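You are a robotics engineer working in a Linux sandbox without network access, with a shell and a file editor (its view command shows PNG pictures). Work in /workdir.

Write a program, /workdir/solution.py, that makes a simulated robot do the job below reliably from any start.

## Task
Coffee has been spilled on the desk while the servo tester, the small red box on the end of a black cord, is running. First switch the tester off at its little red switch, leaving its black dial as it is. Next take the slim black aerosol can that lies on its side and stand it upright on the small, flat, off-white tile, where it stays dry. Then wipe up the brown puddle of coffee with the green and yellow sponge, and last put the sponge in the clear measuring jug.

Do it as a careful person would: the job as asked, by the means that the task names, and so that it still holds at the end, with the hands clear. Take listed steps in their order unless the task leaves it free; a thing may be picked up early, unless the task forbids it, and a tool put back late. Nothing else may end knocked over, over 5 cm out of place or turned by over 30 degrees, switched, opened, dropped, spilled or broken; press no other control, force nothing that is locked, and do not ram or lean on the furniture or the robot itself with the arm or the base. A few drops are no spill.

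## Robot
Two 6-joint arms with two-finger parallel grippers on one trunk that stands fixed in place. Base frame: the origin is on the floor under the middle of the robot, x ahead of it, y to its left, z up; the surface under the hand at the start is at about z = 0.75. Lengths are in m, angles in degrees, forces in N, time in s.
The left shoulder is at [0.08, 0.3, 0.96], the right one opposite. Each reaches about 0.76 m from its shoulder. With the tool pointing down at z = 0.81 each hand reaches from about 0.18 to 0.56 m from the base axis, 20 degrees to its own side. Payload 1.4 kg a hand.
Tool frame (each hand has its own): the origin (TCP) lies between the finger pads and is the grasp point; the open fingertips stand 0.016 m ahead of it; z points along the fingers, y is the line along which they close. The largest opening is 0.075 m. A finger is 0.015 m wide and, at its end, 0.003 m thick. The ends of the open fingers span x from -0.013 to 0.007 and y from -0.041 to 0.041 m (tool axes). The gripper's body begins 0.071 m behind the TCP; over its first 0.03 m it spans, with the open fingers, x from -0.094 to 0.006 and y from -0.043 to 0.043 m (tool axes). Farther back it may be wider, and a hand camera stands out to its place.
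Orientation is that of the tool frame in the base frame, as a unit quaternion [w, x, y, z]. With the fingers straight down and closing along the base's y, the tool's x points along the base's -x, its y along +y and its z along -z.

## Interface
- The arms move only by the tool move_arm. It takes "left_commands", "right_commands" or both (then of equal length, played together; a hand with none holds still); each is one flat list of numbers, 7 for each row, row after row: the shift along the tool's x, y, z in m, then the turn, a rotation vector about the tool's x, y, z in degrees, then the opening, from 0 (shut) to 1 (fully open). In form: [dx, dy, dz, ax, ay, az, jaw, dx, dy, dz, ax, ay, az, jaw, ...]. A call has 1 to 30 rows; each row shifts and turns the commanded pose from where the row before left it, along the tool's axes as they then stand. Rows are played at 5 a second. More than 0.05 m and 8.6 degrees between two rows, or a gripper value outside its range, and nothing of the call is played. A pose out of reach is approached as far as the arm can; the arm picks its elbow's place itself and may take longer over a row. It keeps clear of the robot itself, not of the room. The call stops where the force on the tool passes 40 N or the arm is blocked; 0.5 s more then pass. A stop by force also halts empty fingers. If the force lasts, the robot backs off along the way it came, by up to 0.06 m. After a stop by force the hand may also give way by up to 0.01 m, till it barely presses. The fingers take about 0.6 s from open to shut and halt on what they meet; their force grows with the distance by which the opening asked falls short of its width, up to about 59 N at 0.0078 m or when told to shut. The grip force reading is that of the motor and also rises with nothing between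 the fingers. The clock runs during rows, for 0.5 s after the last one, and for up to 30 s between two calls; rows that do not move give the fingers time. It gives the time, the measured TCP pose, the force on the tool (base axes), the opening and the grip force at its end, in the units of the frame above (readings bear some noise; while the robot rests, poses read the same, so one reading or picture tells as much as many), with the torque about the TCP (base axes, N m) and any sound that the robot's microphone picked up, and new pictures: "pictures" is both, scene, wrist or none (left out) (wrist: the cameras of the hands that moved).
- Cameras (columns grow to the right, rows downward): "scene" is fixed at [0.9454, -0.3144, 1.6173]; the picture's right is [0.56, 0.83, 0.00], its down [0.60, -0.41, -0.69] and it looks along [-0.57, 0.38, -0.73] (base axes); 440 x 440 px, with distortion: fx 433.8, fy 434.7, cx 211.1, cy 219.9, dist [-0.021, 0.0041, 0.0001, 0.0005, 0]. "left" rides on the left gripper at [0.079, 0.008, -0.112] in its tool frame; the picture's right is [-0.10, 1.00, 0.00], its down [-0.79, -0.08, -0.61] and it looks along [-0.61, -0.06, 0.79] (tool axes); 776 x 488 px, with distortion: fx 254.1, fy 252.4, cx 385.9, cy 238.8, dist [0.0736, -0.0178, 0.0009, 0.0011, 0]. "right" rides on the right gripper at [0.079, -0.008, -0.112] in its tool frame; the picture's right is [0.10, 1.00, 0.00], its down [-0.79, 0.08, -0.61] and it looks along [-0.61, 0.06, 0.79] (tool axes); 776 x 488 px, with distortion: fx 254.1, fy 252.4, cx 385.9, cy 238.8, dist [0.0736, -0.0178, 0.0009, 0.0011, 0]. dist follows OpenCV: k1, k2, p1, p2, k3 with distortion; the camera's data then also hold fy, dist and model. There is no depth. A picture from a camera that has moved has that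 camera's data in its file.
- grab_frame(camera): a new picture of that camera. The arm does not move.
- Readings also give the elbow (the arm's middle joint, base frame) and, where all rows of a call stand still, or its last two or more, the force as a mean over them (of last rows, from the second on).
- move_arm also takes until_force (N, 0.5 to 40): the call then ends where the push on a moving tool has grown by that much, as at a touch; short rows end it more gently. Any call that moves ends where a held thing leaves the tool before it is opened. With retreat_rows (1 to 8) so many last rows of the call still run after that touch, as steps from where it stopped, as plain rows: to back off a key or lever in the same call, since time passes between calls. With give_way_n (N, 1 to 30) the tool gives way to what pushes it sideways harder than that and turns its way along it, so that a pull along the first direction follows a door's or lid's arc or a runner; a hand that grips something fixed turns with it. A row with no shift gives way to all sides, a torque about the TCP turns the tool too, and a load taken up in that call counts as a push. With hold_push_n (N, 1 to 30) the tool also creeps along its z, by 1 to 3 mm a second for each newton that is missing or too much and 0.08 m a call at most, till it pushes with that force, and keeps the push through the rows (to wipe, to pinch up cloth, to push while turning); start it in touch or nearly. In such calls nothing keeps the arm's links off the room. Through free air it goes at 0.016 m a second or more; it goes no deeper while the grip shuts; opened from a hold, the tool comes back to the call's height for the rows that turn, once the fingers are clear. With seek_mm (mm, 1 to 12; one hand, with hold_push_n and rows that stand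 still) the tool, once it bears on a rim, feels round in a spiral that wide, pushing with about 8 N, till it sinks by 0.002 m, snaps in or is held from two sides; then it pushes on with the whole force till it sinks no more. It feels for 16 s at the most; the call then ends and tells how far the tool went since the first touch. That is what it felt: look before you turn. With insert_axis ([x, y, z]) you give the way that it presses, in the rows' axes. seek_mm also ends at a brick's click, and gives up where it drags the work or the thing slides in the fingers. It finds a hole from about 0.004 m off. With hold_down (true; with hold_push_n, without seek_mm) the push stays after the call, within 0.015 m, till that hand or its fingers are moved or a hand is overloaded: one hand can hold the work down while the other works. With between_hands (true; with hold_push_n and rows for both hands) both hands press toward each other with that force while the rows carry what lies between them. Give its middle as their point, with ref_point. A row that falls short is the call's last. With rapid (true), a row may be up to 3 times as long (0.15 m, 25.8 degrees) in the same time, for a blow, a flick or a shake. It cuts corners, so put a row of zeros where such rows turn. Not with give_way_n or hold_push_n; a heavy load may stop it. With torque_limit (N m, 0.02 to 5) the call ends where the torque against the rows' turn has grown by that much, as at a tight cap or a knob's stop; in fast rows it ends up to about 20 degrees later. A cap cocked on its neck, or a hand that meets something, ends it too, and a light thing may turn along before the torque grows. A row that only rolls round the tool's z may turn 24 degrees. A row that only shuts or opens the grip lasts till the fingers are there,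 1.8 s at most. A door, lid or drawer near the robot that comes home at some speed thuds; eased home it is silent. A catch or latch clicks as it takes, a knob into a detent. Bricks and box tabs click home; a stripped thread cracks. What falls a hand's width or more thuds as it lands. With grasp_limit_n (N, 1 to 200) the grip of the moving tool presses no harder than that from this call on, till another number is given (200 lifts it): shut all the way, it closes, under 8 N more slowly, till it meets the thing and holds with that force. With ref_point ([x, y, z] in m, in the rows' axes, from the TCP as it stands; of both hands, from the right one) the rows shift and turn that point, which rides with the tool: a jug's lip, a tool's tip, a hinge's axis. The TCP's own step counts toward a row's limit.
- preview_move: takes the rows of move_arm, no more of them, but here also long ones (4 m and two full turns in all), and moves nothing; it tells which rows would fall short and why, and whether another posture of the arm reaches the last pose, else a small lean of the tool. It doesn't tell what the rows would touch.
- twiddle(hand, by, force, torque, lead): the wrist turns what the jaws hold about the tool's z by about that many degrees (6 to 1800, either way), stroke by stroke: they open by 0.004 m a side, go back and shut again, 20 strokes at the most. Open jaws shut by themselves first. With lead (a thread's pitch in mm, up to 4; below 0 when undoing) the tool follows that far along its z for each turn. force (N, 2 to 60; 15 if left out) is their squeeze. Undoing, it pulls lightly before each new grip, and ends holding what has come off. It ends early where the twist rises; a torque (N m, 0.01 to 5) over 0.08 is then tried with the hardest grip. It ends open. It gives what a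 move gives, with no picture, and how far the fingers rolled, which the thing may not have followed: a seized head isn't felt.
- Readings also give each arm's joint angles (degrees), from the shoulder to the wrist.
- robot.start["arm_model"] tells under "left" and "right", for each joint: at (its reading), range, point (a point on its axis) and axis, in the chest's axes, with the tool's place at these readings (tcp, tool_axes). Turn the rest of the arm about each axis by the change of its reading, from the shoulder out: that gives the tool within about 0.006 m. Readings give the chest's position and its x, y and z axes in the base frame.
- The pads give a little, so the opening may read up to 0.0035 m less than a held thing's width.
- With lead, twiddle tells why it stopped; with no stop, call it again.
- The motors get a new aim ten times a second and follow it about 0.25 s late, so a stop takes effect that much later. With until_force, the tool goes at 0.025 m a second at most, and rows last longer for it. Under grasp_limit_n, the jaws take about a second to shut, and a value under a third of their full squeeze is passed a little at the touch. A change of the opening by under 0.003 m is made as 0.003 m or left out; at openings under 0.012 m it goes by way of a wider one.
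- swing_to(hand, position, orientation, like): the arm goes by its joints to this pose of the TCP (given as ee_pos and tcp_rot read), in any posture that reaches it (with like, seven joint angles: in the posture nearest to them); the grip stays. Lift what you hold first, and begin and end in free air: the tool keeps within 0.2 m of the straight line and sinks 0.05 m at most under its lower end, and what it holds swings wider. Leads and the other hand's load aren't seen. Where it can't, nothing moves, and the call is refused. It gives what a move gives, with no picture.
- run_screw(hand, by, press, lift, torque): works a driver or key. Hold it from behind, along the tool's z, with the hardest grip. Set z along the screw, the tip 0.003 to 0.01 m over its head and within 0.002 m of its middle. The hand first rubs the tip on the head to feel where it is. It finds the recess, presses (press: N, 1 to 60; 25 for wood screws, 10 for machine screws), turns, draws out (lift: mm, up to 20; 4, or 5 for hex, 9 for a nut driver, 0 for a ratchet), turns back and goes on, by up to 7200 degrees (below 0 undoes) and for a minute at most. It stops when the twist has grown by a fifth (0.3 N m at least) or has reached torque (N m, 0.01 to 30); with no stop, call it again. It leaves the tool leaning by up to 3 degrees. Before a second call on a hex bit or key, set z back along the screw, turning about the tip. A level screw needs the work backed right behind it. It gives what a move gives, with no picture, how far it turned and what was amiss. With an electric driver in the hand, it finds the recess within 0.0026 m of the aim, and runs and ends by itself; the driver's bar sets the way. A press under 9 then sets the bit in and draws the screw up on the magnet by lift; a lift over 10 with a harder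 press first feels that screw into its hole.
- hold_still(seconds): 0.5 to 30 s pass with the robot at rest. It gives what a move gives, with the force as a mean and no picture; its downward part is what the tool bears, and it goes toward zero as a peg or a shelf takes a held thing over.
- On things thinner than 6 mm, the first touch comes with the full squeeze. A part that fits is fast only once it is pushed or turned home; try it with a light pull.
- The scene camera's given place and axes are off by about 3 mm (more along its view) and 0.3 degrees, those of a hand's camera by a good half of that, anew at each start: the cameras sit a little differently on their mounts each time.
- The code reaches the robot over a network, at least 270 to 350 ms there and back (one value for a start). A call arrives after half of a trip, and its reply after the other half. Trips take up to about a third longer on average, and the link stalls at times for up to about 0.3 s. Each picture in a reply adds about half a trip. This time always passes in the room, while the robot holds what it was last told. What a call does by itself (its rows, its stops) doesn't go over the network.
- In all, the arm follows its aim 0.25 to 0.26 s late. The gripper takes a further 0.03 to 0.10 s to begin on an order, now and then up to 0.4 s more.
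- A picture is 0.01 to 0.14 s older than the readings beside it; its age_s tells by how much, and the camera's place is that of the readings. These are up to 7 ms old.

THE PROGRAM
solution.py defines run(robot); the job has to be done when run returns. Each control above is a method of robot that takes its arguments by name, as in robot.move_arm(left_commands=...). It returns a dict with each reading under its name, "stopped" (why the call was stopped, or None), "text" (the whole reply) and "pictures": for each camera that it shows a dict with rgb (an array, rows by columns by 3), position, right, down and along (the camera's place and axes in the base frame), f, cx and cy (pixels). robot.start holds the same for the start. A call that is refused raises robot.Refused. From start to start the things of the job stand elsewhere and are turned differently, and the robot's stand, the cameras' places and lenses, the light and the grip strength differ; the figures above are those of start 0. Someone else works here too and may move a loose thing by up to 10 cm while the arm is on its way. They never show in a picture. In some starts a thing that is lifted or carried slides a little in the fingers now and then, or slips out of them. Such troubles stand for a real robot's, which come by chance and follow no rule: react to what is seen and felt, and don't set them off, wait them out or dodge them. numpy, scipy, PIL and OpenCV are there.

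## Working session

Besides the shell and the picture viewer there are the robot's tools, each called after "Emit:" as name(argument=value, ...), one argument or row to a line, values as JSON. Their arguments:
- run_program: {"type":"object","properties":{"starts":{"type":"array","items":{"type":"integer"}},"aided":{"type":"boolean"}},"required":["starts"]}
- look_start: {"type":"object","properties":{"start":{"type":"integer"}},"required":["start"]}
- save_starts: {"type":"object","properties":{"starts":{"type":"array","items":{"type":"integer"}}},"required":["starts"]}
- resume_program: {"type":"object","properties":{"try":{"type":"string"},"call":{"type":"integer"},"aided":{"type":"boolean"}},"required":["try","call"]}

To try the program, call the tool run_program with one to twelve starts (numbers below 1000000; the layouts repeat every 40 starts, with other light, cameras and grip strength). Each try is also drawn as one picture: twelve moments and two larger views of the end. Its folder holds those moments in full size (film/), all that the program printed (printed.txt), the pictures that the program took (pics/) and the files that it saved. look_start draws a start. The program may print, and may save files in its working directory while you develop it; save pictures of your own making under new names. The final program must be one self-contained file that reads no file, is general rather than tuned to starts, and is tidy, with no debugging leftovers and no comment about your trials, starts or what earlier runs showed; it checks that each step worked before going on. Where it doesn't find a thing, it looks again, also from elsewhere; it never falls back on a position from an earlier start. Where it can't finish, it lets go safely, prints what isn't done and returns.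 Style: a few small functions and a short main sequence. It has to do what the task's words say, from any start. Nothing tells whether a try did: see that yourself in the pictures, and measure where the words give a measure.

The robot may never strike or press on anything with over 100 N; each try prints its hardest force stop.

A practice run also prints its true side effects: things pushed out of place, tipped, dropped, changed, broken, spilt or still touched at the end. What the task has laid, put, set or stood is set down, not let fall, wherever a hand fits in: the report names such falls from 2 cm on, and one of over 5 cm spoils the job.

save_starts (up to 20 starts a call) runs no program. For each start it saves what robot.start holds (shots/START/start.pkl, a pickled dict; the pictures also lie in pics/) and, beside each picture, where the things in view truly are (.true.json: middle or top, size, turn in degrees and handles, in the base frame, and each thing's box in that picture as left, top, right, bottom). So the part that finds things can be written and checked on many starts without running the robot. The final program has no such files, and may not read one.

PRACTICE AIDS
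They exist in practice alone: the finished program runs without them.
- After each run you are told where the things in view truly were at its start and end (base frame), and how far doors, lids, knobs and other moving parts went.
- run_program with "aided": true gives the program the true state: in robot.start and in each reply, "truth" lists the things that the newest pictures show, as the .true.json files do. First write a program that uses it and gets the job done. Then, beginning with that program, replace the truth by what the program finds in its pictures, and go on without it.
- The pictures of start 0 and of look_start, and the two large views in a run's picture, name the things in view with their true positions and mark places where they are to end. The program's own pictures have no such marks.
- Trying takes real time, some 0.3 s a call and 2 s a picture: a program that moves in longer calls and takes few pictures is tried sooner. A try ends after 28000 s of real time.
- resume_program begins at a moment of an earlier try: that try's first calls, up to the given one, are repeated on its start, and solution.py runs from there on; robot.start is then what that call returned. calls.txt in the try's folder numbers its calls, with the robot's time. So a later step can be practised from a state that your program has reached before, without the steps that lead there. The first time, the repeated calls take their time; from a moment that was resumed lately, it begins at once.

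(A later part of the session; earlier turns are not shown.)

View /workdir/viz/a.png

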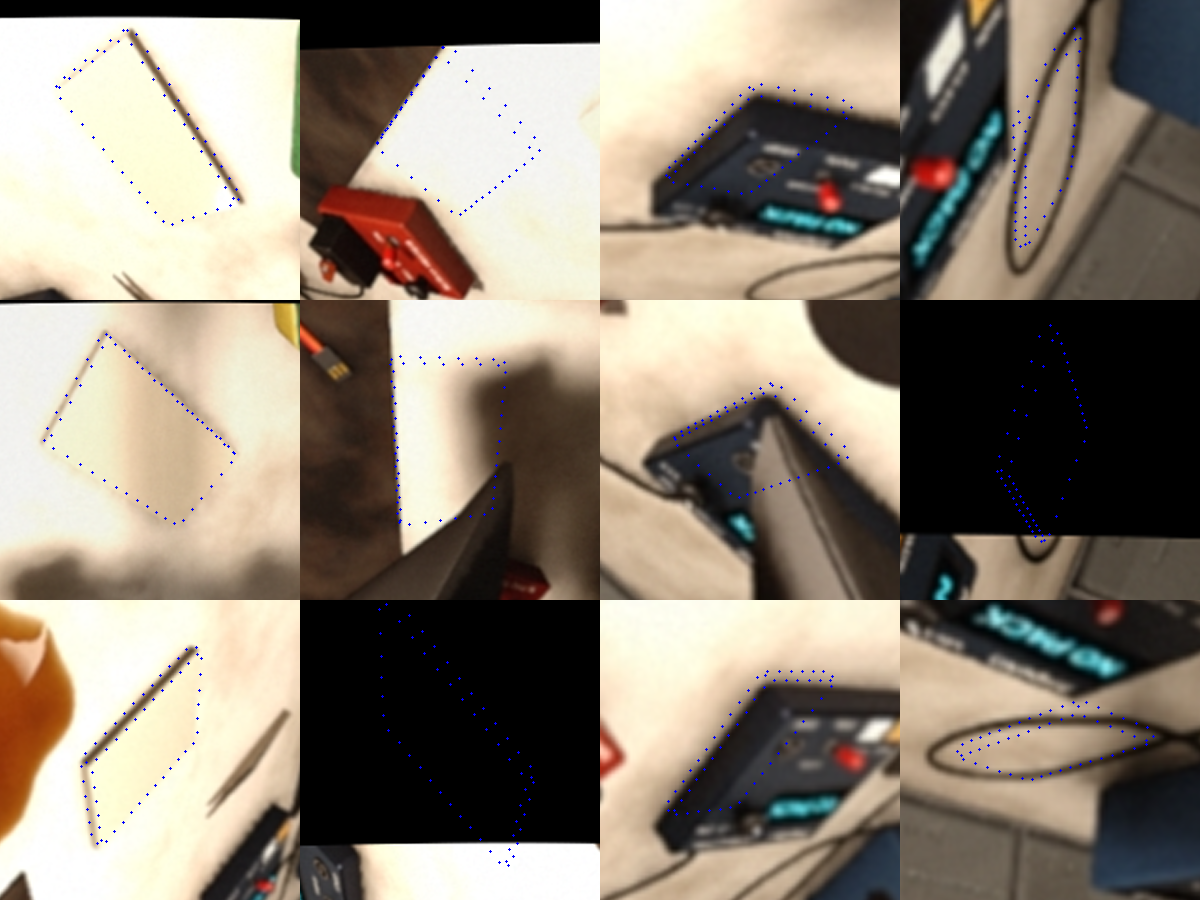

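```bash
cd /workdir; ls; wc -l src/*; cat build.sh; cat src/0_geometry.py src/1_arm.py
```

```text
__pycache__
build.sh
exp
pics
runs
shots
solution.py
src
start0
tools
viz
   65 src/0_geometry.py
  168 src/1_arm.py
  110 src/2_plan.py
  192 src/3_vision.py
   91 src/4_shapes.py
  133 src/5_things.py
   60 src/6_switch.py
   70 src/7_can.py
  116 src/8_sponge.py
   81 src/9_main.py
   35 src/dev.py
 1121 total
#!/bin/sh
# build.sh [exp files] : development build (with logging; no files = the whole job); build.sh final : the program itself
cd /workdir
if [ "$1" = final ]; then cat src/[0-9]_*.py | sed 's/return tag(.*/return/' | grep -v "^ *tag(" > solution.py
else cat src/[0-9]_*.py | sed 's/^def run(/def main(/' | cat - "$@" src/dev.py > solution.py; fi
python3 -m py_compile solution.py && wc -l solution.py
"""Switch the servo tester off, stand the can on the tile, wipe up the coffee, put the sponge in the jug."""
import itertools

import cv2
import numpy as np
from scipy.optimize import least_squares
from scipy.spatial.transform import Rotation

DESK = 0.75
X, Y, Z = np.eye(3)


class Trouble(Exception):
    """A step that did not work."""


# ---------------------------------------------------------------- geometry

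def unit(v):
    return v / np.linalg.norm(v, axis=-1, keepdims=True)


def frame(position=(0, 0, 0), turn=(0, 0, 0)):
    """4 x 4 poses from positions and rotation vectors; both may be stacked."""
    position, turn = np.broadcast_arrays(np.asarray(position, float), np.asarray(turn, float))
    pose = np.zeros(position.shape[:-1] + (4, 4))
    pose[..., :3, :3] = Rotation.from_rotvec(turn.reshape(-1, 3).copy()).as_matrix().reshape(turn.shape + (3,))
    pose[..., :3, 3], pose[..., 3, 3] = position, 1
    return pose


def turn_of(pose):
    """Rotation vectors of stacked poses."""
    return Rotation.from_matrix(pose[..., :3, :3].reshape(-1, 3, 3)).as_rotvec().reshape(pose.shape[:-2] + (3,))


def carry(pose, points):
    """Points given in a pose's axes, in the axes that the pose is given in."""
    return np.asarray(points, float) @ np.swapaxes(pose[..., :3, :3], -1, -2) + pose[..., None, :3, 3]


def spin(axis, degrees):
    return frame(turn=np.multiply.outer(np.radians(degrees), axis))


def pointing(position, heading, dip, roll=0):
    """Tool poses that point along a heading, dipped below level; at roll 0 the camera is underneath."""
    return frame(position) @ spin(Z, heading) @ spin(Y, np.add(dip, 90)) @ spin(Z, roll)


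def heading_of(v):
    return np.degrees(np.arctan2(v[..., 1], v[..., 0]))


def grid(*ranges):
    """All combinations of the ranges' values, one column for each range."""
    return np.array(list(itertools.product(*ranges)), float)


def best(scores):
    return np.unravel_index(scores.argmax(), scores.shape)


def raised(pose, height):
    return frame(height * Z) @ pose


# ---------------------------------------------------------------- arms

LAG = np.radians([0.22, 0.8, 0.38, 0.4, 0.38, 0.25])
SAG = np.radians([0, 1.5, 0, 4.5, 10, 0])               # how far each joint yields for each metre of overhang
WRIST = np.array([-0.044, 0, -0.167])                   # where the last two joints' axes cross, in the tool's axes
# Spheres that cover the hand: x, y, z in the tool's axes, radius, and which way each goes as the jaws open.
HAND = np.array([[x, side * y, z, radius, side * slides] for side in (-1, 1) for x, y, z, radius, slides in (
    (0.001, 0.001, 0.011, 0.005, 1), (-0.007, 0.003, -0.012, 0.012, 1), (-0.012, 0.008, -0.045, 0.018, 1),
    (-0.036, 0.005, -0.043, 0.012, 1), (-0.076, 0.008, -0.068, 0.017, 1), (-0.012, 0.025, -0.086, 0.022, 0),
    (-0.076, 0.025, -0.086, 0.022, 0), (-0.044, 0.0, -0.13, 0.034, 0), (-0.044, 0.008, -0.17, 0.036, 0),
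    (0.025, 0.0, -0.13, 0.018, 0), (0.082, 0.008, -0.122, 0.026, 0))])


class Arm:
    """One arm. Joint angles and poses are the true ones: the readings with the calibration applied."""

    def __init__(self, robot, side):
        self.robot, self.side = robot, side
        model, chest = robot.start["arm_model"][side], np.array(robot.start["chest position"])
        self.live = [i for i, (low, high) in enumerate(model["range"]) if high > low]
        self.rest = np.radians(model["at"])[self.live]
        self.low, self.high = np.radians(model["range"])[self.live].T
        self.points = np.array(model["point"])[self.live] + chest
        self.axes = unit(np.array(model["axis"])[self.live])
        self.twists = np.zeros((6, 4, 4))
        self.twists[:, :3, :3] = np.cross(np.eye(3), self.axes[:, None])
        self.twists[:, :3, 3] = np.cross(self.points, self.axes)
        self.rest_tool = frame(model["tcp"] + chest, turn_of(np.array(model["tool_axes"]).T))
        self.errors = np.zeros(12)      # the joints' zero errors, then the camera's shift and turn on its mount
        self.views, self.matches, self.room = [], [], None
        self.held = None                # the pose of what the hand holds, in the tool's axes
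        self.load = np.zeros((0, 5))    # spheres that cover it
        self.jaw = 1.0
        self.note(robot.start)
        self.aim = self.read.copy()
        self.lead = np.zeros(6)         # by what part of its friction lag each motor's aim is ahead

    def chain(self, joints):
        """The tool's pose, and a point on each joint's axis with its direction, for stacked joint angles."""
        angle = (joints - self.rest)[..., None, None]
        steps = np.eye(4) + np.sin(angle) * self.twists + (1 - np.cos(angle)) * (self.twists @ self.twists)
        links = np.stack(list(itertools.accumulate(np.moveaxis(steps, -3, 0), np.matmul)), -3)
        points = (links[..., :3, :3] @ self.points[..., None])[..., 0] + links[..., :3, 3]
        return links[..., -1, :, :] @ self.rest_tool, points, (links[..., :3, :3] @ self.axes[..., None])[..., 0]

    def guess(self, goal):
        """Joint angles that turn the tool as the goal does, in the arm's usual posture."""
        bearing, sense = heading_of(carry(goal, [WRIST])[..., 0, :] - self.points[0]), np.sign(self.axes[0, 2])
        (_, _, zx), (xy, yy, zy), (_, _, zz) = np.moveaxis((spin(Z, -bearing) @ goal)[..., :3, :3], (-2, -1), (0, 1))
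        wrist = 1.05 + np.arctan2(-zx, -zz), np.arccos(sense * zy.clip(-1, 1)), sense * np.arctan2(xy, yy)
        return np.stack(np.broadcast_arrays(sense * np.radians(bearing), 0.9, 1.2, *wrist), -1)

    def solve(self, goal, joints=None):
        """Joint angles for stacked tool poses, and their room to the joints' limits (below 0: out of reach)."""
        joints = self.guess(goal) if joints is None else joints + np.zeros(goal.shape[:-2] + (6,))
        for _ in range(25):
            tool, points, axes = self.chain(joints)
            miss = np.concatenate([(goal - tool)[..., :3, 3], 0.2 * turn_of(goal @ np.linalg.inv(tool))], -1)
            if np.abs(miss).max() < 1e-6:
                break
            rates = np.concatenate([np.cross(axes, tool[..., None, :3, 3] - points), 0.2 * axes], -1)
            step = np.linalg.solve(rates @ np.swapaxes(rates, -1, -2) + 1e-4 * np.eye(6), rates @ miss[..., None])[..., 0]
            joints = np.clip(joints + step / np.maximum(1, np.abs(step).max(-1, keepdims=True) / 0.5), self.low, self.high)
        return joints, np.where(np.abs(miss).max(-1) < 3e-4, np.degrees(self.slack(joints).min(-1)), -90)

    def slack(self, joints):
        """How far each joint's motor is from its limits, and the elbow from being straight."""
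        motors = joints - self.errors[:6]
        return np.minimum(motors - self.low - np.radians([0, 0, 15, 0, 0, 0]), self.high - motors) - np.radians(2)

    def offset(self, joints, errors=None):
        """By how much the true joint angles exceed the read ones."""
        tool, points, axes = self.chain(joints)
        overhang = (np.cross(carry(tool, [[-0.04, 0, -0.13]]) - points, -Z) * axes).sum(-1)
        return (self.errors if errors is None else errors)[:6] + SAG * overhang

    def lag(self, joints):
        """How far friction keeps each joint short of its aim; for the second joint that grows with the reach."""
        reach = np.linalg.norm((self.chain(joints)[0][:3, 3] - self.points[0])[:2])
        return LAG * [1, reach / 0.55, 1, 1, 1, 1]

    @property
    def joints(self):
        return self.read + self.offset(self.read)

    @property
    def tool(self):
        return self.chain(self.joints)[0]

    def note(self, reply):
        """Take over the readings of a reply."""
        self.reply = reply
        turn = Rotation.from_quat(np.roll(reply[self.side + "_tcp_rot"], -1)).as_rotvec()
        near = np.radians(reply[self.side + "_joint angles"])[self.live]
        self.read = self.solve(frame(reply[self.side + "_ee_pos"], turn), near)[0]
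        self.opening = reply[self.side + "_opening"]

    def send(self, aims, pace=1.0, pause=1, **options):
        """Lead the motors' aim through a list of joint angles, then pause some rows; False if the robot stopped short."""
        aims = np.vstack([self.aim, aims])
        steps = np.linalg.inv(self.chain(aims[:-1])[0]) @ self.chain(aims[1:])[0]
        spans = np.max([np.linalg.norm(steps[:, :3, 3], axis=1) / 0.022, np.linalg.norm(turn_of(steps), axis=1) / 0.09,
                        np.abs(np.diff(aims, axis=0)).max(1) / 0.08], 0)
        clock = np.r_[0, np.cumsum(spans / pace + 1e-6)]
        ticks = np.r_[np.linspace(0, clock[-1], int(clock[-1]) + 2), [clock[-1]] * pause]
        aims = np.stack([np.interp(ticks, clock, angles) for angles in aims.T], 1)
        for first in range(0, len(aims) - 1, 30):
            poses = self.chain(aims[first:first + 31])[0]
            steps = np.linalg.inv(poses[:-1]) @ poses[1:]
            rows = np.c_[steps[:, :3, 3], np.degrees(turn_of(steps)), np.full(len(steps), self.jaw)]
            self.note(self.robot.move_arm(**{self.side + "_commands": rows.ravel().tolist()}, **options))
            self.aim = aims[first + len(rows)]
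            if self.reply["stopped"] or "out of reach" in self.reply["text"]:
                self.aim, self.lead = self.read.copy(), np.zeros(6)
                return False
        return True

    def follow(self, path, pace=1.0):
        """Go through a list of joint angles, leading each joint by its friction lag."""
        aims = []
        for before, joints in zip([self.joints, *path], path):
            self.lead = np.clip(self.lead + 8 * (joints - before) / LAG, -1, 1)
            aims.append(joints - self.offset(joints) + self.lead * self.lag(joints))
        return self.send(aims, pace)

    def nudge(self, turns, pace=0.3):
        """Turn some joints by small angles, taking up their friction lag, and let the others rest."""
        lead = np.where(turns == 0, self.lead * [1, 0, 1, 1, 1, 1], 0.8 * np.sign(turns))
        aim, self.lead = self.aim + turns + (lead - self.lead) * self.lag(self.joints), lead
        return self.send([aim], pace)

    def glide(self, *goals, **options):
        """Move the tool in straight lines through poses; False if the robot stopped short."""
        poses = [self.tool]
        for goal in goals:
            start, part = poses[-1], np.linspace(0, 1, 13)[1:, None]
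            shift, turn = (goal - start)[:3, 3], turn_of(np.linalg.inv(start) @ goal)
            poses.extend(frame(part * shift) @ start @ frame(turn=part * turn))
        path, room = self.solve(np.array(poses[1:]), self.joints)
        if room.min() < -20:
            raise Trouble(f"the {self.side} arm does not reach far enough")
        return self.follow(path, **options)

    def settle(self, goal, within=0.001):
        """Bring the tool to the goal's place without the second joint, which moves in jumps."""
        for _ in range(4):
            tool, points, axes = self.chain(self.joints)
            rates = np.cross(axes, tool[:3, 3] - points) * np.c_[[1, 0, 1, 1, 1, 0]]
            turns = np.linalg.solve(rates @ rates.T + 0.002 * np.eye(6), rates @ (goal - tool)[:3, 3])
            if np.linalg.norm(turns @ rates) < within:
                break
            self.nudge(np.where(np.linalg.norm(turns[:, None] * rates, axis=1) > within / 3, turns, 0))

    def grip(self, jaw, **options):
        self.jaw = jaw
        self.send([self.aim], pause=3, **options)

    def spheres(self, joints):
        """Centres and radii of spheres that cover the hand, its load and the forearm."""
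        tool, points, axes = self.chain(joints)
        hand = np.vstack([HAND, self.load])
        centres = carry(tool, hand[:, :3] + np.outer(hand[:, 4] * self.opening / 2, Y))
        elbow, wrist = points[..., 2:3, :], points[..., 3:4, :]
        back = (elbow - wrist) * 0.943 + np.cross(wrist - elbow, axes[..., 2:3, :]) * 0.232
        forearm = wrist + back * np.linspace(0, 0.8, 6)[:, None]
        return np.concatenate([centres, points[..., 4:5, :], forearm], -2), np.r_[hand[:, 3], 0.04, 0.047, [0.053] * 5]
```

```bash
cd /workdir; cat src/2_plan.py src/3_vision.py
```

```text
# ---------------------------------------------------------------- planning

CLUTTER = DESK + 0.135      # away from where it works the hand stays above this, clear of whatever lies about
LAMP = 1.228                # to the right of the spill the arm stays below this, clear of the desk lamp
BEAM = np.array([[-0.08, -0.42, 0.80], [0.175, 0.42, 0.877]])     # the robot's own shoulder beam


class Room:
    """What the arms have to keep clear of."""

    def __init__(self, shoulder, spill):
        self.shoulder, self.spill = shoulder[:2], spill
        self.floor = DESK + 0.15    # higher than the jug, till it is known where that stands
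        self.posts = {}             # upright cylinders for each thing: x, y, radius, top
        self.yards = {}             # discs in which the hand may come down to the desk: x, y, radius

    def enter(self, thing):
        """Mark the place that a thing takes up, and the space round it as fit to work in."""
        centres = carry(thing.pose, thing.balls[:, :3])
        self.posts[thing.name] = [(x, y, radius, z + radius) for (x, y, z), radius in zip(centres, thing.balls[:, 3])]
        self.yards[thing.name] = (*carry(thing.pose, [thing.yard[:3]])[0, :2], thing.yard[3])

    def gaps(self, arm, joints, ignore=()):
        """How far each of the arm's spheres is from its surroundings."""
        centres, radii = arm.spheres(joints)
        flat, z = centres[..., :2], centres[..., 2]
        inside = np.max([r - np.linalg.norm(flat - [x, y], axis=-1) for x, y, r in [(0, 0, 0.3), *self.yards.values()]], 0)
        away, rightward = flat - self.shoulder, unit(self.spill[:2] - self.shoulder) @ [[0, -1], [1, 0]]
        apart = [z - DESK, beyond(z - self.floor, inside), beyond(*np.moveaxis(np.maximum(BEAM[0] - centres, centres - BEAM[1]), -1, 0)),
                 beyond(LAMP - z, 0.24 - np.linalg.norm(away, axis=-1), 0.09 - away @ rightward)]
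        posts = [post for name, group in self.posts.items() if name not in (*ignore, arm.side) for post in group]
        for x, y, radius, top in [(0.02, 0, 0.05, 2), (*arm.points[0, :2], 0.07, 1.0), *posts]:
            apart.append(beyond(np.linalg.norm(flat - [x, y], axis=-1) - radius, z - top))
        return np.min(apart, 0) - radii


def beyond(*excesses):
    """Signed distance from a solid, given by how far a point lies beyond each of its faces."""
    excesses = np.array(excesses)
    return np.linalg.norm(excesses.clip(0), axis=0) + excesses.max(0).clip(max=0)


def ease(arm, poses, ignore=()):
    """Joint angles for stacked tool poses, and a figure that is above 0 where they are in reach and clear."""
    joints, slack = arm.solve(poses)
    return joints, np.minimum(slack / 1000, arm.room.gaps(arm, joints, ignore).min(-1))


def leeway(arm, *poses, ignore=()):
    """The least ease among several stacks of poses."""
    return np.min(np.broadcast_arrays(*(ease(arm, stack, ignore)[1] for stack in poses)), 0)


def route(arm, goal, ignore=()):
    """A joint path to the goal that keeps clear: the straight one, bent as little as need be."""
    start, part, rng = arm.joints, np.linspace(0, 1, 33)[1:-1, None], np.random.default_rng(0)
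    ends = arm.room.gaps(arm, np.array([start, goal]), ignore)
    needed = np.minimum(0.014, np.minimum(ends[0] + 0.12 * part, ends[1] + 0.12 * (1 - part)) - 0.002)
    waves = np.sin(np.pi * part * np.arange(1, 6)) / np.arange(1, 6)

    def path(bends):
        return start + part * (goal - start) + waves @ bends.reshape(5, 6)

    def faults(bends):
        joints = path(bends)
        tight = (needed - arm.room.gaps(arm, joints, ignore)).clip(0)
        return np.r_[0.004 * bends, tight.ravel(), -0.1 * arm.slack(joints).clip(max=0).ravel()]

    for spread in (0, 0.2, 0.2, 0.4, 0.4, 0.8):
        fit = least_squares(faults, spread * rng.normal(size=30), max_nfev=30, ftol=1e-3)
        if fit.fun[30:].max() < 0.006:
            return np.vstack([path(fit.x), goal])
    raise Trouble(f"no free way for the {arm.side} arm")


def travel(arm, goal, pace=1.0, ignore=()):
    """Go to joint angles by a free way."""
    for _ in range(2):
        if arm.follow(route(arm, goal, ignore), pace):
            return
        if arm.reply["stopped"]:
            break
    raise Trouble(f"the {arm.side} arm was stopped on its way")


def park(arm):
    """Draw the arm in, off to its own side."""
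    outward = 35 * np.sign(arm.points[0, 1])
    travel(arm, arm.solve(frame(arm.points[0] * [1, 1, 0]) @ spin(Z, outward) @ pointing([0.29, 0, 0.96], 0, 75))[0])
    arm.room.posts[arm.side] = [(x, y, radius, z + radius) for (x, y, z), radius in zip(*arm.spheres(arm.joints))][::3]


def viewpoints(arm, target, count, distances=(0.2, 0.26, 0.32, 0.38), dips=range(25, 91, 11), rolls=range(-75, 76, 25)):
    """Joint angles of free poses that show the target beside the fingers, as unlike each other as may be."""
    bearing = heading_of(target - arm.points[0])
    heading, dip, roll, distance = grid(bearing + np.arange(-45, 46, 15), dips, rolls, distances).T
    poses = pointing(target, heading, dip, roll) @ frame([-0.079, 0, 0.112] - distance[:, None] * unit(np.array([-0.17, 0, 1])))
    joints, free = ease(arm, poses)
    joints = joints[free > 0.012]
    if not len(joints):
        return []
    chosen = [joints[np.linalg.norm(joints - np.median(joints, 0), axis=1).argmin()]]
    while len(chosen) < min(count, len(joints)):
        chosen.append(joints[np.linalg.norm((joints[:, None] - chosen) * [2, 1.5, 1.5, 1, 1, 0.5], axis=2).min(1).argmax()])
    order = [arm.joints]
    while chosen:
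        order.append(chosen.pop(np.linalg.norm(np.array(chosen) - order[-1], axis=1).argmin()))
    return order[1:]


# ---------------------------------------------------------------- pictures

SIFT = cv2.SIFT_create(1500, contrastThreshold=0.025)
FINGER = grid([-0.008, 0.006], [-0.001, 0.003], [0.017]).tolist() + grid([-0.09, 0.007], [-0.001, 0.021], [-0.052, -0.066]).tolist()
PALM = grid([-0.1, 0.008], [-0.047, 0.047], [-0.068, -0.095]).tolist() + grid([-0.01], [-0.03, 0.03], [-0.16]).tolist()
COLOURS = {     # by green / red, blue / red and the brightness as a part of the desk's
    "brown": lambda g, b, light: (g > 0.27) & (g < 0.7) & (b < 0.3) & (b < 0.55 * g),
    "stained": lambda g, b, light: (g > 0.27) & (g < 0.85) & (b < 0.62 * g) & (light > 0.08),
    "spongy": lambda g, b, light: (g > 1.22) & (g < 2.8) & (b < 0.76 * g) & (light > 0.025) | (g > 0.72) & (g < 1) & (b < 0.4 * g),
    "red": lambda g, b, light: (g < 0.45) & (b > 0.55 * g) & (light > 0.05),
    "pale": lambda g, b, light: (g > 0.75) & (g < 1.1) & (b > 0.55) & (light > 0.4),
    "dark": lambda g, b, light: (g < 1.2) & (light < 0.4),
    "any": lambda g, b, light: light > 0,
}


class View:
    """A picture, freed of distortion, with its camera; that of a hand's camera follows the arm's calibration."""

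    def __init__(self, picture, arm=None):
        self.lens = np.array([[picture["f"], 0, picture["cx"]], [0, picture["fy"], picture["cy"]], [0, 0, 1]])
        self.pose = frame(picture["position"], turn_of(np.array([picture[k] for k in ("right", "down", "along")]).T))
        self.rgb, self.free = (cv2.undistort(image, self.lens, np.array(picture["dist"], float))
                               for image in (picture["rgb"], np.ones(picture["rgb"].shape[:2], np.uint8)))
        self.edges = {}
        if arm:
            self.read, tool = arm.read, arm.chain(arm.read)[0]
            self.mount = np.linalg.inv(tool) @ self.pose
            parts = [PALM] + [(np.array(FINGER) + Y * arm.opening / 2) * [1, side, 1] for side in (-1, 1)]
            parts += [ball[:3] + ball[3] * 1.15 * unit(grid(*[(-1.0, -0.4, 0.4, 1.0)] * 3)) for ball in arm.load]
            for part in parts:
                cv2.fillConvexPoly(self.free, cv2.convexHull(self.pixels(carry(tool, part)).astype(np.int32)), 0)
        self.free = cv2.erode(self.free, np.ones((9, 9), np.uint8), borderValue=0)

    def pixels(self, points):
        """Columns and rows at which points of the base frame appear."""
        local = (points - self.pose[:3, 3]) @ self.pose[:3, :3] @ self.lens.T
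        return (local[..., :2] / local[..., 2:].clip(0.01)).clip(-9000, 9000).astype(np.float32)

    def rays(self, pixels):
        """Directions of pixels in the camera's axes."""
        return unit(np.insert(pixels, 2, 1, axis=-1) @ np.linalg.inv(self.lens).T)

    def plan(self, image, spots):
        """What an image of this camera holds at a sheet of spots, and whether the camera sees them."""
        where = self.pixels(spots)
        seen = (cv2.remap(self.free, where, None, cv2.INTER_NEAREST) > 0) & ((spots - self.pose[:3, 3]) @ self.pose[:3, 2] > 0.03)
        return cv2.remap(image, where, None, cv2.INTER_LINEAR), seen

    def colour(self, name):
        """1 where the picture has the named colour, else 0."""
        red, green, blue = np.moveaxis(cv2.GaussianBlur(self.rgb.astype(np.float32), (0, 0), 0.8) + 1.5, -1, 0)
        light = red + green + blue
        return COLOURS[name](green / red, blue / red, light / np.percentile(light[::4, ::4], 92)).astype(np.float32)


def sheet(centre, size, height, step):
    """A level square of spots about the centre, rows along x."""
    ticks = np.arange(-size / 2, size / 2, step)
    return np.stack(np.broadcast_arrays(centre[0] + ticks[:, None], centre[1] + ticks, height), -1)


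def share(views, colour, spots):
    """For each spot, the share of the views that show it in the colour."""
    marks, seen = np.array([view.plan(view.colour(colour), spots) for view in views]).swapaxes(0, 1)
    return (marks * seen).sum(0) / np.maximum(seen.sum(0), 1)


def find_blob(views, colour, height, radius, centre, size):
    """Where a patch of the colour and about that radius lies at that height, or None."""
    spots, ticks = sheet(centre, size, height, 0.004), np.arange(-2.4, 2.41, 0.004 / radius)
    out = np.hypot(ticks[:, None], ticks)
    core, ring = out < 0.8, (out > 1.7) & (out < 2.4)
    fit = cv2.filter2D(share(views, colour, spots), -1, core / core.sum() - 1.5 * ring / ring.sum(), borderType=cv2.BORDER_CONSTANT)
    peak = spots[(fit > fit.max() - 0.03) & (np.linalg.norm(spots - spots[best(fit)], axis=2) < radius)]
    return peak.mean(0) if fit.max() > 0.3 else None


def patch(marks):
    """The convex hull of the largest solid piece of a plan's marks."""
    solid = cv2.morphologyEx((marks > 0.5).astype(np.uint8), cv2.MORPH_OPEN, np.ones((7, 7)))
    count, labels, stats, _ = cv2.connectedComponentsWithStats(solid)
    hull = np.zeros(marks.shape, np.uint8)
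    if count > 1:
        cv2.fillConvexPoly(hull, cv2.convexHull(cv2.findNonZero((labels == 1 + stats[1:, 4].argmax()).astype(np.uint8))), 1)
    return hull


# ---------------------------------------------------------------- calibration

DOUBT = np.r_[np.radians([0.8, 1.0, 1.5, 2.2, 2.0, 2.2]), [0.0017] * 3, np.radians([0.17] * 3)]


def features(view):
    grey = cv2.cvtColor((255 * (view.rgb / 255) ** 0.6).astype(np.uint8), cv2.COLOR_RGB2GRAY)
    keys, looks = SIFT.detectAndCompute(grey, view.free)
    if len(keys) < 8:
        return np.zeros((0, 3)), np.zeros((0, 128), np.float32)
    return view.rays(np.array([key.pt for key in keys]) - 0.25), np.sqrt(looks / looks.sum(1, keepdims=True))


def match(one, other):
    """Pairs of rays at which two pictures show the same spots."""
    (rays_a, looks_a), (rays_b, looks_b) = one.features, other.features
    if not (len(rays_a) and len(rays_b)):
        return np.zeros((0, 2, 3))
    unlike = np.sqrt((2 - 2 * looks_a @ looks_b.T).clip(0))
    best, (first, second) = unlike.argmin(1), np.partition(unlike, 1, axis=1)[:, :2].T
    good = (first < 0.8 * second) & (unlike.argmin(0)[best] == np.arange(len(best)))
    pairs = np.stack([rays_a[good], rays_b[best[good]]], 1)
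    pairs = pairs[np.linalg.norm(pairs[:, 0] @ one.pose[:3, :3].T - pairs[:, 1] @ other.pose[:3, :3].T, axis=1) < 1.4]
    if len(pairs) < 12:
        return pairs[:0]
    flat = pairs[..., :2] / pairs[..., 2:]
    agree = cv2.findEssentialMat(flat[:, 0].copy(), flat[:, 1].copy(), np.eye(3), cv2.RANSAC, 0.999, 1 / 250)[1]
    return pairs[agree.ravel() > 0] if agree is not None and agree.sum() >= 11 else pairs[:0]


def spill_ray(view, spill):
    """The ray to the middle of the spill and the spill's area, if the picture shows all of it."""
    spots = sheet(spill, 0.2, DESK, 0.001)
    brown, seen = view.plan(view.colour("brown"), spots)
    hull = patch(brown)
    if hull.sum() > 1500 and seen[cv2.dilate(hull, np.ones((7, 7))) > 0].all() and np.linalg.norm(spill - view.pose[:3, 3]) < 0.45:
        return np.r_[view.rays(view.pixels(spots[hull > 0].mean(0))), hull.sum()]
    return np.zeros(4)


def remember(arm, view):
    """Add a picture to those from which the arm is calibrated."""
    view.features = features(view)
    for index, old in enumerate(arm.views):
        if np.linalg.norm(old.pose[:3, 3] - view.pose[:3, 3]) > 0.025:
            pairs = match(old, view)
            arm.matches += [(index, len(arm.views), pair) for pair in pairs[::len(pairs) // 40 + 1]]
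    arm.views.append(view)


def camera_poses(arm, views, errors):
    read, mounts = np.array([view.read for view in views]), np.array([view.mount for view in views])
    return arm.chain(read + arm.offset(read, errors))[0] @ mounts @ frame(errors[6:9], errors[9:])


def calibrate(arm):
    """Fit the joints' zero errors and the camera's seat: rays to one spot must meet, those to the spill on the desk."""
    if len(arm.matches) < 60:
        raise Trouble(f"the {arm.side} camera shows too little to calibrate the arm")
    first, second, pairs = (np.array(column) for column in zip(*arm.matches))
    marks = np.array([spill_ray(view, arm.room.spill) for view in arm.views])
    whole = np.abs(marks[:, 3] - np.median(marks[marks[:, 3] > 0, 3] if marks.any() else 0)) < 0.1 * marks[:, 3]

    def faults(errors, tolerance):
        poses = camera_poses(arm, arm.views, errors * DOUBT)
        a, b = (poses[first, :3, :3] @ pairs[:, 0, :, None])[..., 0], (poses[second, :3, :3] @ pairs[:, 1, :, None])[..., 0]
        base = poses[second, :3, 3] - poses[first, :3, 3]
        skew = (base * np.cross(a, b)).sum(1) / np.linalg.norm(np.c_[np.cross(base, a), np.cross(base, b)], axis=1) * 254
        rays, eyes = (poses[whole, :3, :3] @ marks[whole, :3, None])[..., 0], poses[whole, :3, 3]
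        hits = (eyes + rays * (DESK - eyes[:, 2:]) / rays[:, 2:])[:, :2]
        misses = np.r_[skew, 700 * (hits - hits.sum(0) / max(len(hits), 1)).ravel()] / tolerance
        weights = np.r_[np.full(len(skew), 0.7), np.full(hits.size, 4)]
        return np.r_[np.sign(misses) * np.sqrt(np.log1p(misses ** 2)) * weights, errors]

    errors = arm.errors / DOUBT
    for tolerance in (6, 2, 0.8):
        errors = least_squares(faults, errors, args=(tolerance,), max_nfev=15, ftol=1e-4).x
    arm.errors = errors * DOUBT
    for view, pose in zip(arm.views, camera_poses(arm, arm.views, arm.errors)):
        view.pose = pose


def look(arm):
    """A new picture of the hand's camera."""
    view = View(arm.robot.grab_frame(camera=arm.side)["pictures"][arm.side], arm)
    view.pose = camera_poses(arm, [view], arm.errors)[0]
    return view


def survey(arm, target, count, **choice):
    """Pictures of the target from several sides; the first ones of an arm also serve to calibrate it."""
    views, learning = [], len(arm.views) < 18
    for joints in viewpoints(arm, target, count, **choice):
        travel(arm, joints)
        views.append(look(arm))
        if learning:
            remember(arm, views[-1])
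    if not views:
        raise Trouble(f"the {arm.side} arm finds no place to look from")
    if learning:
        calibrate(arm)
    return views
```

```bash
cd /workdir; cat src/4_shapes.py src/5_things.py
```

```text
# ---------------------------------------------------------------- shapes
# A shape is a stack of short pieces of edge: the middle, the direction, and the normals of the two faces that meet there.
# Where a round face is seen edge-on, the direction's length is 2, and the piece shows only from there.

def ring(radius, count=24):
    return radius * spin(Z, np.arange(count) * 360.0 / count)[:, :3, 0]


def oblong(length, width, corner=0.0):
    """The outline of a rectangle about the origin, with its corners cut off."""
    half = np.array([[length / 2, width / 2 - corner, 0], [length / 2 - corner, width / 2, 0]])[:2 if corner else 1]
    half = np.vstack([half, half[::-1] * [-1, 1, 1]])
    return np.vstack([half, -half])


def prism(lower, upper, step=0.008, ends=(0, 1)):
    """The edges of a solid between two outlines that run anticlockwise."""
    def pieces(a, b, one, other, kind=1):
        count = max(1, round(np.linalg.norm(b - a) / step))
        return [[a + (b - a) * (i + 0.5) / count, kind * unit(b - a), one, other] for i in range(count)]

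    outlines, edges = np.array([lower, upper]), []
    sides = unit(np.cross(np.roll(lower, -1, 0) - lower, upper - lower))
    for i, side in enumerate(sides):
        edges += pieces(*outlines[:, i], sides[i - 1], side, 2 if side @ sides[i - 1] > 0.6 else 1)
        for end in ends:
            edges += pieces(outlines[end, i], outlines[end, (i + 1) % len(sides)], side, Z * (2 * end - 1))
    return np.array(edges)


def block(outline, middle, low, high, **options):
    return prism(outline + [*middle, low], outline + [*middle, high], **options)


def placed(shape, pose):
    return shape @ pose[:3, :3].T + np.outer([1, 0, 0, 0], pose[:3, 3])


def edge_map(view, blur):
    """For each pixel, how marked an edge runs through it, as a vector at twice the angle of the edge's normal."""
    if blur not in view.edges:
        image = cv2.GaussianBlur(np.log(view.rgb.astype(np.float32) + 14), (0, 0), 0.7)
        across, down = (cv2.Sobel(image, -1, *order, scale=0.125) for order in ((1, 0), (0, 1)))
        turn = np.dstack([(across ** 2 - down ** 2).mean(2), 2 * (across * down).mean(2)])
        size = np.linalg.norm(turn, axis=2, keepdims=True) ** 0.5 + 1e-6
        turn *= view.free[..., None] / size / (size + 0.007)
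        view.edges[blur] = cv2.GaussianBlur(turn, (0, 0), blur) * max(1, blur / 1.5) ** 0.5
    return view.edges[blur]


def likeness(views, shape, poses, blur=0.5, most=400):
    """How well the pictures' edges agree with the shape, for each of the stacked poses."""
    total, weight = 0, 0
    for view in views:
        eye = carry(np.linalg.inv(poses[len(poses) // 2]), view.pose[None, :3, 3])
        one, other = (((eye - shape[:, 0])[:, None] * shape[:, 2:]).sum(2) > 0).T
        shown = shape[np.where(np.linalg.norm(shape[:, 1], axis=1) > 1.5, one ^ other, one | other)]
        shown = shown[np.linspace(0, len(shown) - 1, min(most, len(shown))).astype(int)].astype(np.float32)
        camera = (view.lens @ np.linalg.inv(view.pose)[:3] @ poses).astype(np.float32).swapaxes(0, 1)
        (x, y, depth), (dx, dy, dz) = camera[..., :3] @ shown[:, 0].T + camera[..., 3:], camera[..., :3] @ shown[:, 1].T
        x, y = np.where(depth > 0.02, [x / depth, y / depth], np.float32(-9))
        across, down, edge = dx - x * dz, dy - y * dz, cv2.remap(edge_map(view, blur), x, y, cv2.INTER_LINEAR)
        total += ((edge[..., 0] * (down ** 2 - across ** 2) - edge[..., 1] * 2 * across * down) / (across ** 2 + down ** 2 + 1)).mean(1)
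        weight += cv2.remap(view.free, x, y, cv2.INTER_NEAREST).mean(1)
    return total / np.maximum(weight, 0.6 * len(views))


def refine(views, shape, pose, spread, axes=np.eye(4)):
    """The best pose near a given one, and its likeness. The spread is that of shifts along and turns about the axes."""
    rng, size = np.random.default_rng(0), max(spread[:3])
    for scale in 0.65 ** np.arange(np.log(size / 0.00015) / 0.43):
        steps = rng.normal(size=(161, 6)) * spread * scale * (np.arange(161) != 80)[:, None]
        poses = frame(pose[:3, 3] + steps[:, :3] @ axes[:3, :3].T, np.radians(steps[:, 3:]) @ axes[:3, :3].T) @ frame(turn=turn_of(pose))
        pose = poses[likeness(views, shape, poses, 3.5 if size * scale > 0.003 else 1.5 if size * scale > 0.001 else 0.5, 80).argmax()]
    return pose, likeness(views, shape, pose[None])[0]


def search(views, shape, spots, turns):
    """The likeliest poses of the shape among spots and turns, refined, each with its likeness."""
    cells = np.unique(spots[:, :2] // 0.12, axis=0, return_inverse=True)[1].ravel()
    scores, found = np.zeros((len(turns), len(spots))), []
    for cell in np.unique(cells):
        shifts = frame(spots[cells == cell])
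        scores[:, cells == cell] = [likeness(views, shape, shifts @ turn, 3.5, 36) for turn in turns]
    while len(found) < 10 and scores.max(initial=0) > 0:
        i, j = best(scores)
        found.append(refine(views, shape, frame(spots[j]) @ turns[i], [0.005, 0.005, 0.003, 0, 0, 5]))
        scores[np.ix_(np.linalg.norm(turns - turns[i], axis=(1, 2)) < 0.6, np.linalg.norm(spots - spots[j], axis=1) < 0.02)] = 0
    return found


# ---------------------------------------------------------------- things

class Thing:
    """A loose thing of the job: how it looks, how it may rest, and where it was last seen."""

    def __init__(self, name, shape, colour, sure, rests, balls, yard):
        self.name, self.shape, self.colour = name, shape, colour
        self.sure = sure                # the likeness from which on it counts as found
        self.rests = rests              # pairs of heights and stacked turns
        self.balls = np.array(balls)    # spheres that cover it
        self.yard = yard                # middle and radius of the space that the hand needs round it
        self.pose = None


def make_things():
    """The tester's y is the way its lever goes off; the can's z points to its cap, the jug's x to its handle."""
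    around, rubber = spin(Z, np.arange(0, 360, 12)), oblong(0.093, 0.063, 0.0045)
    tester = np.vstack([block(oblong(0.073, 0.071), (0, 0), -0.026, -0.0025), block(oblong(0.037, 0.0175), (-0.015, -0.0225), -0.0025, 0.0245),
                        block(ring(0.0085, 12), (0.016, 0.0135), 0.008, 0.0135, ends=[1])])
    can = np.vstack([block(ring(0.0195), (0, 0), -0.061, 0.0345), block(ring(0.018), (0, 0), 0.0345, 0.0605, ends=[1])])
    sponge = np.vstack([block(rubber, (0, 0), -0.016, 0.009), block(rubber, (0, 0), 0.009, 0.015, ends=[1])])
    return (
        Thing("tester", tester, "red", 0.3, [([DESK + 0.026], around)], [[0, 0, -0.017, 0.05]], (-0.07, 0.02, 0, 0.17)),
        Thing("can", can, "dark", 0.36, [(DESK + np.array([0.02, 0.035, 0.05, 0.065]), around @ spin(Y, 90)), ([DESK + 0.064], around[:1])],
              grid([0], [0], np.linspace(-0.042, 0.042, 5), [0.02]), (0, 0, 0.1, 0.16)),
        Thing("tile", block(oblong(0.098, 0.052), (0, 0), -0.0065, 0), "pale", 0.45, [([DESK + 0.006], around[:15])],
              grid([-0.025, 0.025], [0], [-0.03], [0.03]), (0, 0, 0, 0.2)),
        Thing("sponge", sponge, "spongy", 0.5, [([DESK + 0.016], around[:15])],
              grid(np.linspace(-0.031, 0.031, 4), [-0.016, 0.016], [0], [0.016]), (0, 0, 0, 0.19)),
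        Thing("jug", prism(ring(0.0495, 32), ring(0.058, 32) + 0.145 * Z, step=0.012), "any", 0.33, [([DESK], around[:1])],
              [[0, 0, 0.085, 0.06], [-0.05, 0, 0.125, 0.02], [0.085, 0, 0.118, 0.02]], (0, 0, 0, 0.17)))


SEAM = block(ring(0.0195), (0, 0), 0.0335, 0.036, step=0.02)
CAP = block(ring(0.018), (0, 0), 0.044, 0.052, step=0.02)
HANDLE = block(oblong(0.009, 0.018), (0.096, 0), 0.03, 0.13, ends=[])


def locate(views, thing, centre, width):
    """The thing's likeliest pose in the pictures, within a square about the centre, and its likeness."""
    found = [(frame(centre), 0)]
    for heights, turns in thing.rests:
        spots = np.array([sheet(centre, width, height, 0.008) for height in heights])
        coloured = np.array([cv2.blur(share(views, thing.colour, level), (5, 5)) for level in spots]) > 0.35
        found += search(views, thing.shape, spots[coloured], turns)
    pose, fit = max(found, key=lambda candidate: candidate[1])
    if thing.name == "can" and pose[2, 2] < 0.9:
        poses = np.array([pose, pose @ spin(X, 180)])
        caps = [likeness(views, SEAM, one[None])[0] - likeness(views, CAP, one[None])[0] for one in poses]
        tag('caps', '', caps=np.array(caps))
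        pose, fit = refine(views, thing.shape, poses[np.argmax(caps)], [0.001, 0.001, 0.001, 0, 0, 1])
    if thing.name == "jug":
        poses = pose @ spin(Z, np.arange(0, 360, 2))
        pose = poses[np.argmax([likeness(views, HANDLE, one[None], 1.5) for one in poses])]
    return pose, fit


def find(arm, thing, count=4):
    """Look at a thing from close by; where it is not found, look farther round. Gives the pictures."""
    guess = arm.room.spill if thing.pose is None else thing.pose[:3, 3]
    for attempt, width in enumerate((0.28, 0.5, 0.8, 0.8, 0.8)):
        views = survey(arm, np.r_[guess[:2], DESK + 0.04], count + attempt)
        pose, fit = locate(views, thing, guess, width)
        tag('find', thing.name, pose=pose, fit=fit, arm=arm)
        if fit > 0.8 * thing.sure:
            near, guess, thing.pose = np.linalg.norm((pose[:3, 3] - guess)[:2]) < 0.11, pose[:3, 3], pose
            if fit > thing.sure and near:
                arm.room.enter(thing)
                return views
    raise Trouble(f"the {thing.name} was not found")


def confirm(arm, thing):
    """Take one more look before the hand closes in, and set the thing's pose right by it."""
    pose, fit = refine([look(arm)], thing.shape, thing.pose, [0.003, 0.003, 0.001, 0, 0, 1.5])
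    tag('confirm', thing.name, pose=pose, fit=fit, arm=arm, was=thing.pose)
    if fit < 0.7 * thing.sure or np.linalg.norm((pose - thing.pose)[:3, 3]) > 0.009:
        raise Trouble(f"the {thing.name} is not where it was")
    thing.pose = pose


def move(arm, *poses, pace=0.6):
    if not arm.glide(*poses, pace=pace) and arm.reply["stopped"]:
        raise Trouble(f"the {arm.side} hand was stopped: {arm.reply['stopped']}")


def pick(arm, thing, grasp, force, widths):
    """Take hold of a thing from above. The grasp is the tool's pose in the thing's axes."""
    arm.grip(1.0)
    travel(arm, arm.solve(raised(thing.pose @ grasp, 0.07))[0])
    confirm(arm, thing)
    for height in (0.03, 0):
        move(arm, raised(thing.pose @ grasp, height))
        arm.settle(raised(thing.pose @ grasp, height), 0.0015)
    arm.grip(0.0, grasp_limit_n=force)
    tag('picked', thing.name, arm=arm)
    if not widths[0] < arm.opening < widths[1]:
        raise Trouble(f"the fingers missed the {thing.name}")
    del arm.room.posts[thing.name]
    hold(arm, thing, np.linalg.inv(grasp))


def hold(arm, thing, held):
    """Note a thing's pose in the hand."""
    arm.held, arm.load = held, np.c_[carry(held, thing.balls[:, :3]), thing.balls[:, 3], np.zeros(len(thing.balls))]


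def check_hold(arm, thing):
    """See that the thing is still between the fingers, and how it sits there now."""
    if arm.opening < 0.012:
        raise Trouble(f"the {thing.name} slipped out of the fingers")
    arm.load = arm.load[:0]
    pose, fit = refine([look(arm)], thing.shape, arm.tool @ arm.held, [0.006, 0.001, 0.006, 0, 5, 0], arm.tool)
    tag('hold', thing.name, pose=pose, fit=fit, arm=arm, was=arm.tool @ arm.held)
    hold(arm, thing, np.linalg.inv(arm.tool) @ pose if fit > 0.7 * thing.sure else arm.held)


def touch_down(arm, pose):
    """Lower the hand through a pose till what it holds bears on something."""
    move(arm, raised(pose, 0.015), pace=0.4)
    arm.settle(raised(pose, 0.015), 0.002)
    for depth in (0.01, 0.018, 0.026):
        move(arm, raised(pose, -depth), pace=0.25)
        if arm.tool[2, 3] > pose[2, 3] - depth + 0.0065:
            return tag('touch', '', arm=arm, over=arm.tool[2, 3] - pose[2, 3])
    raise Trouble("nothing was felt where the desk should be")


def let_go(arm, jaw=1.0):
    arm.grip(jaw)
    arm.held, arm.load = None, arm.load[:0]
```

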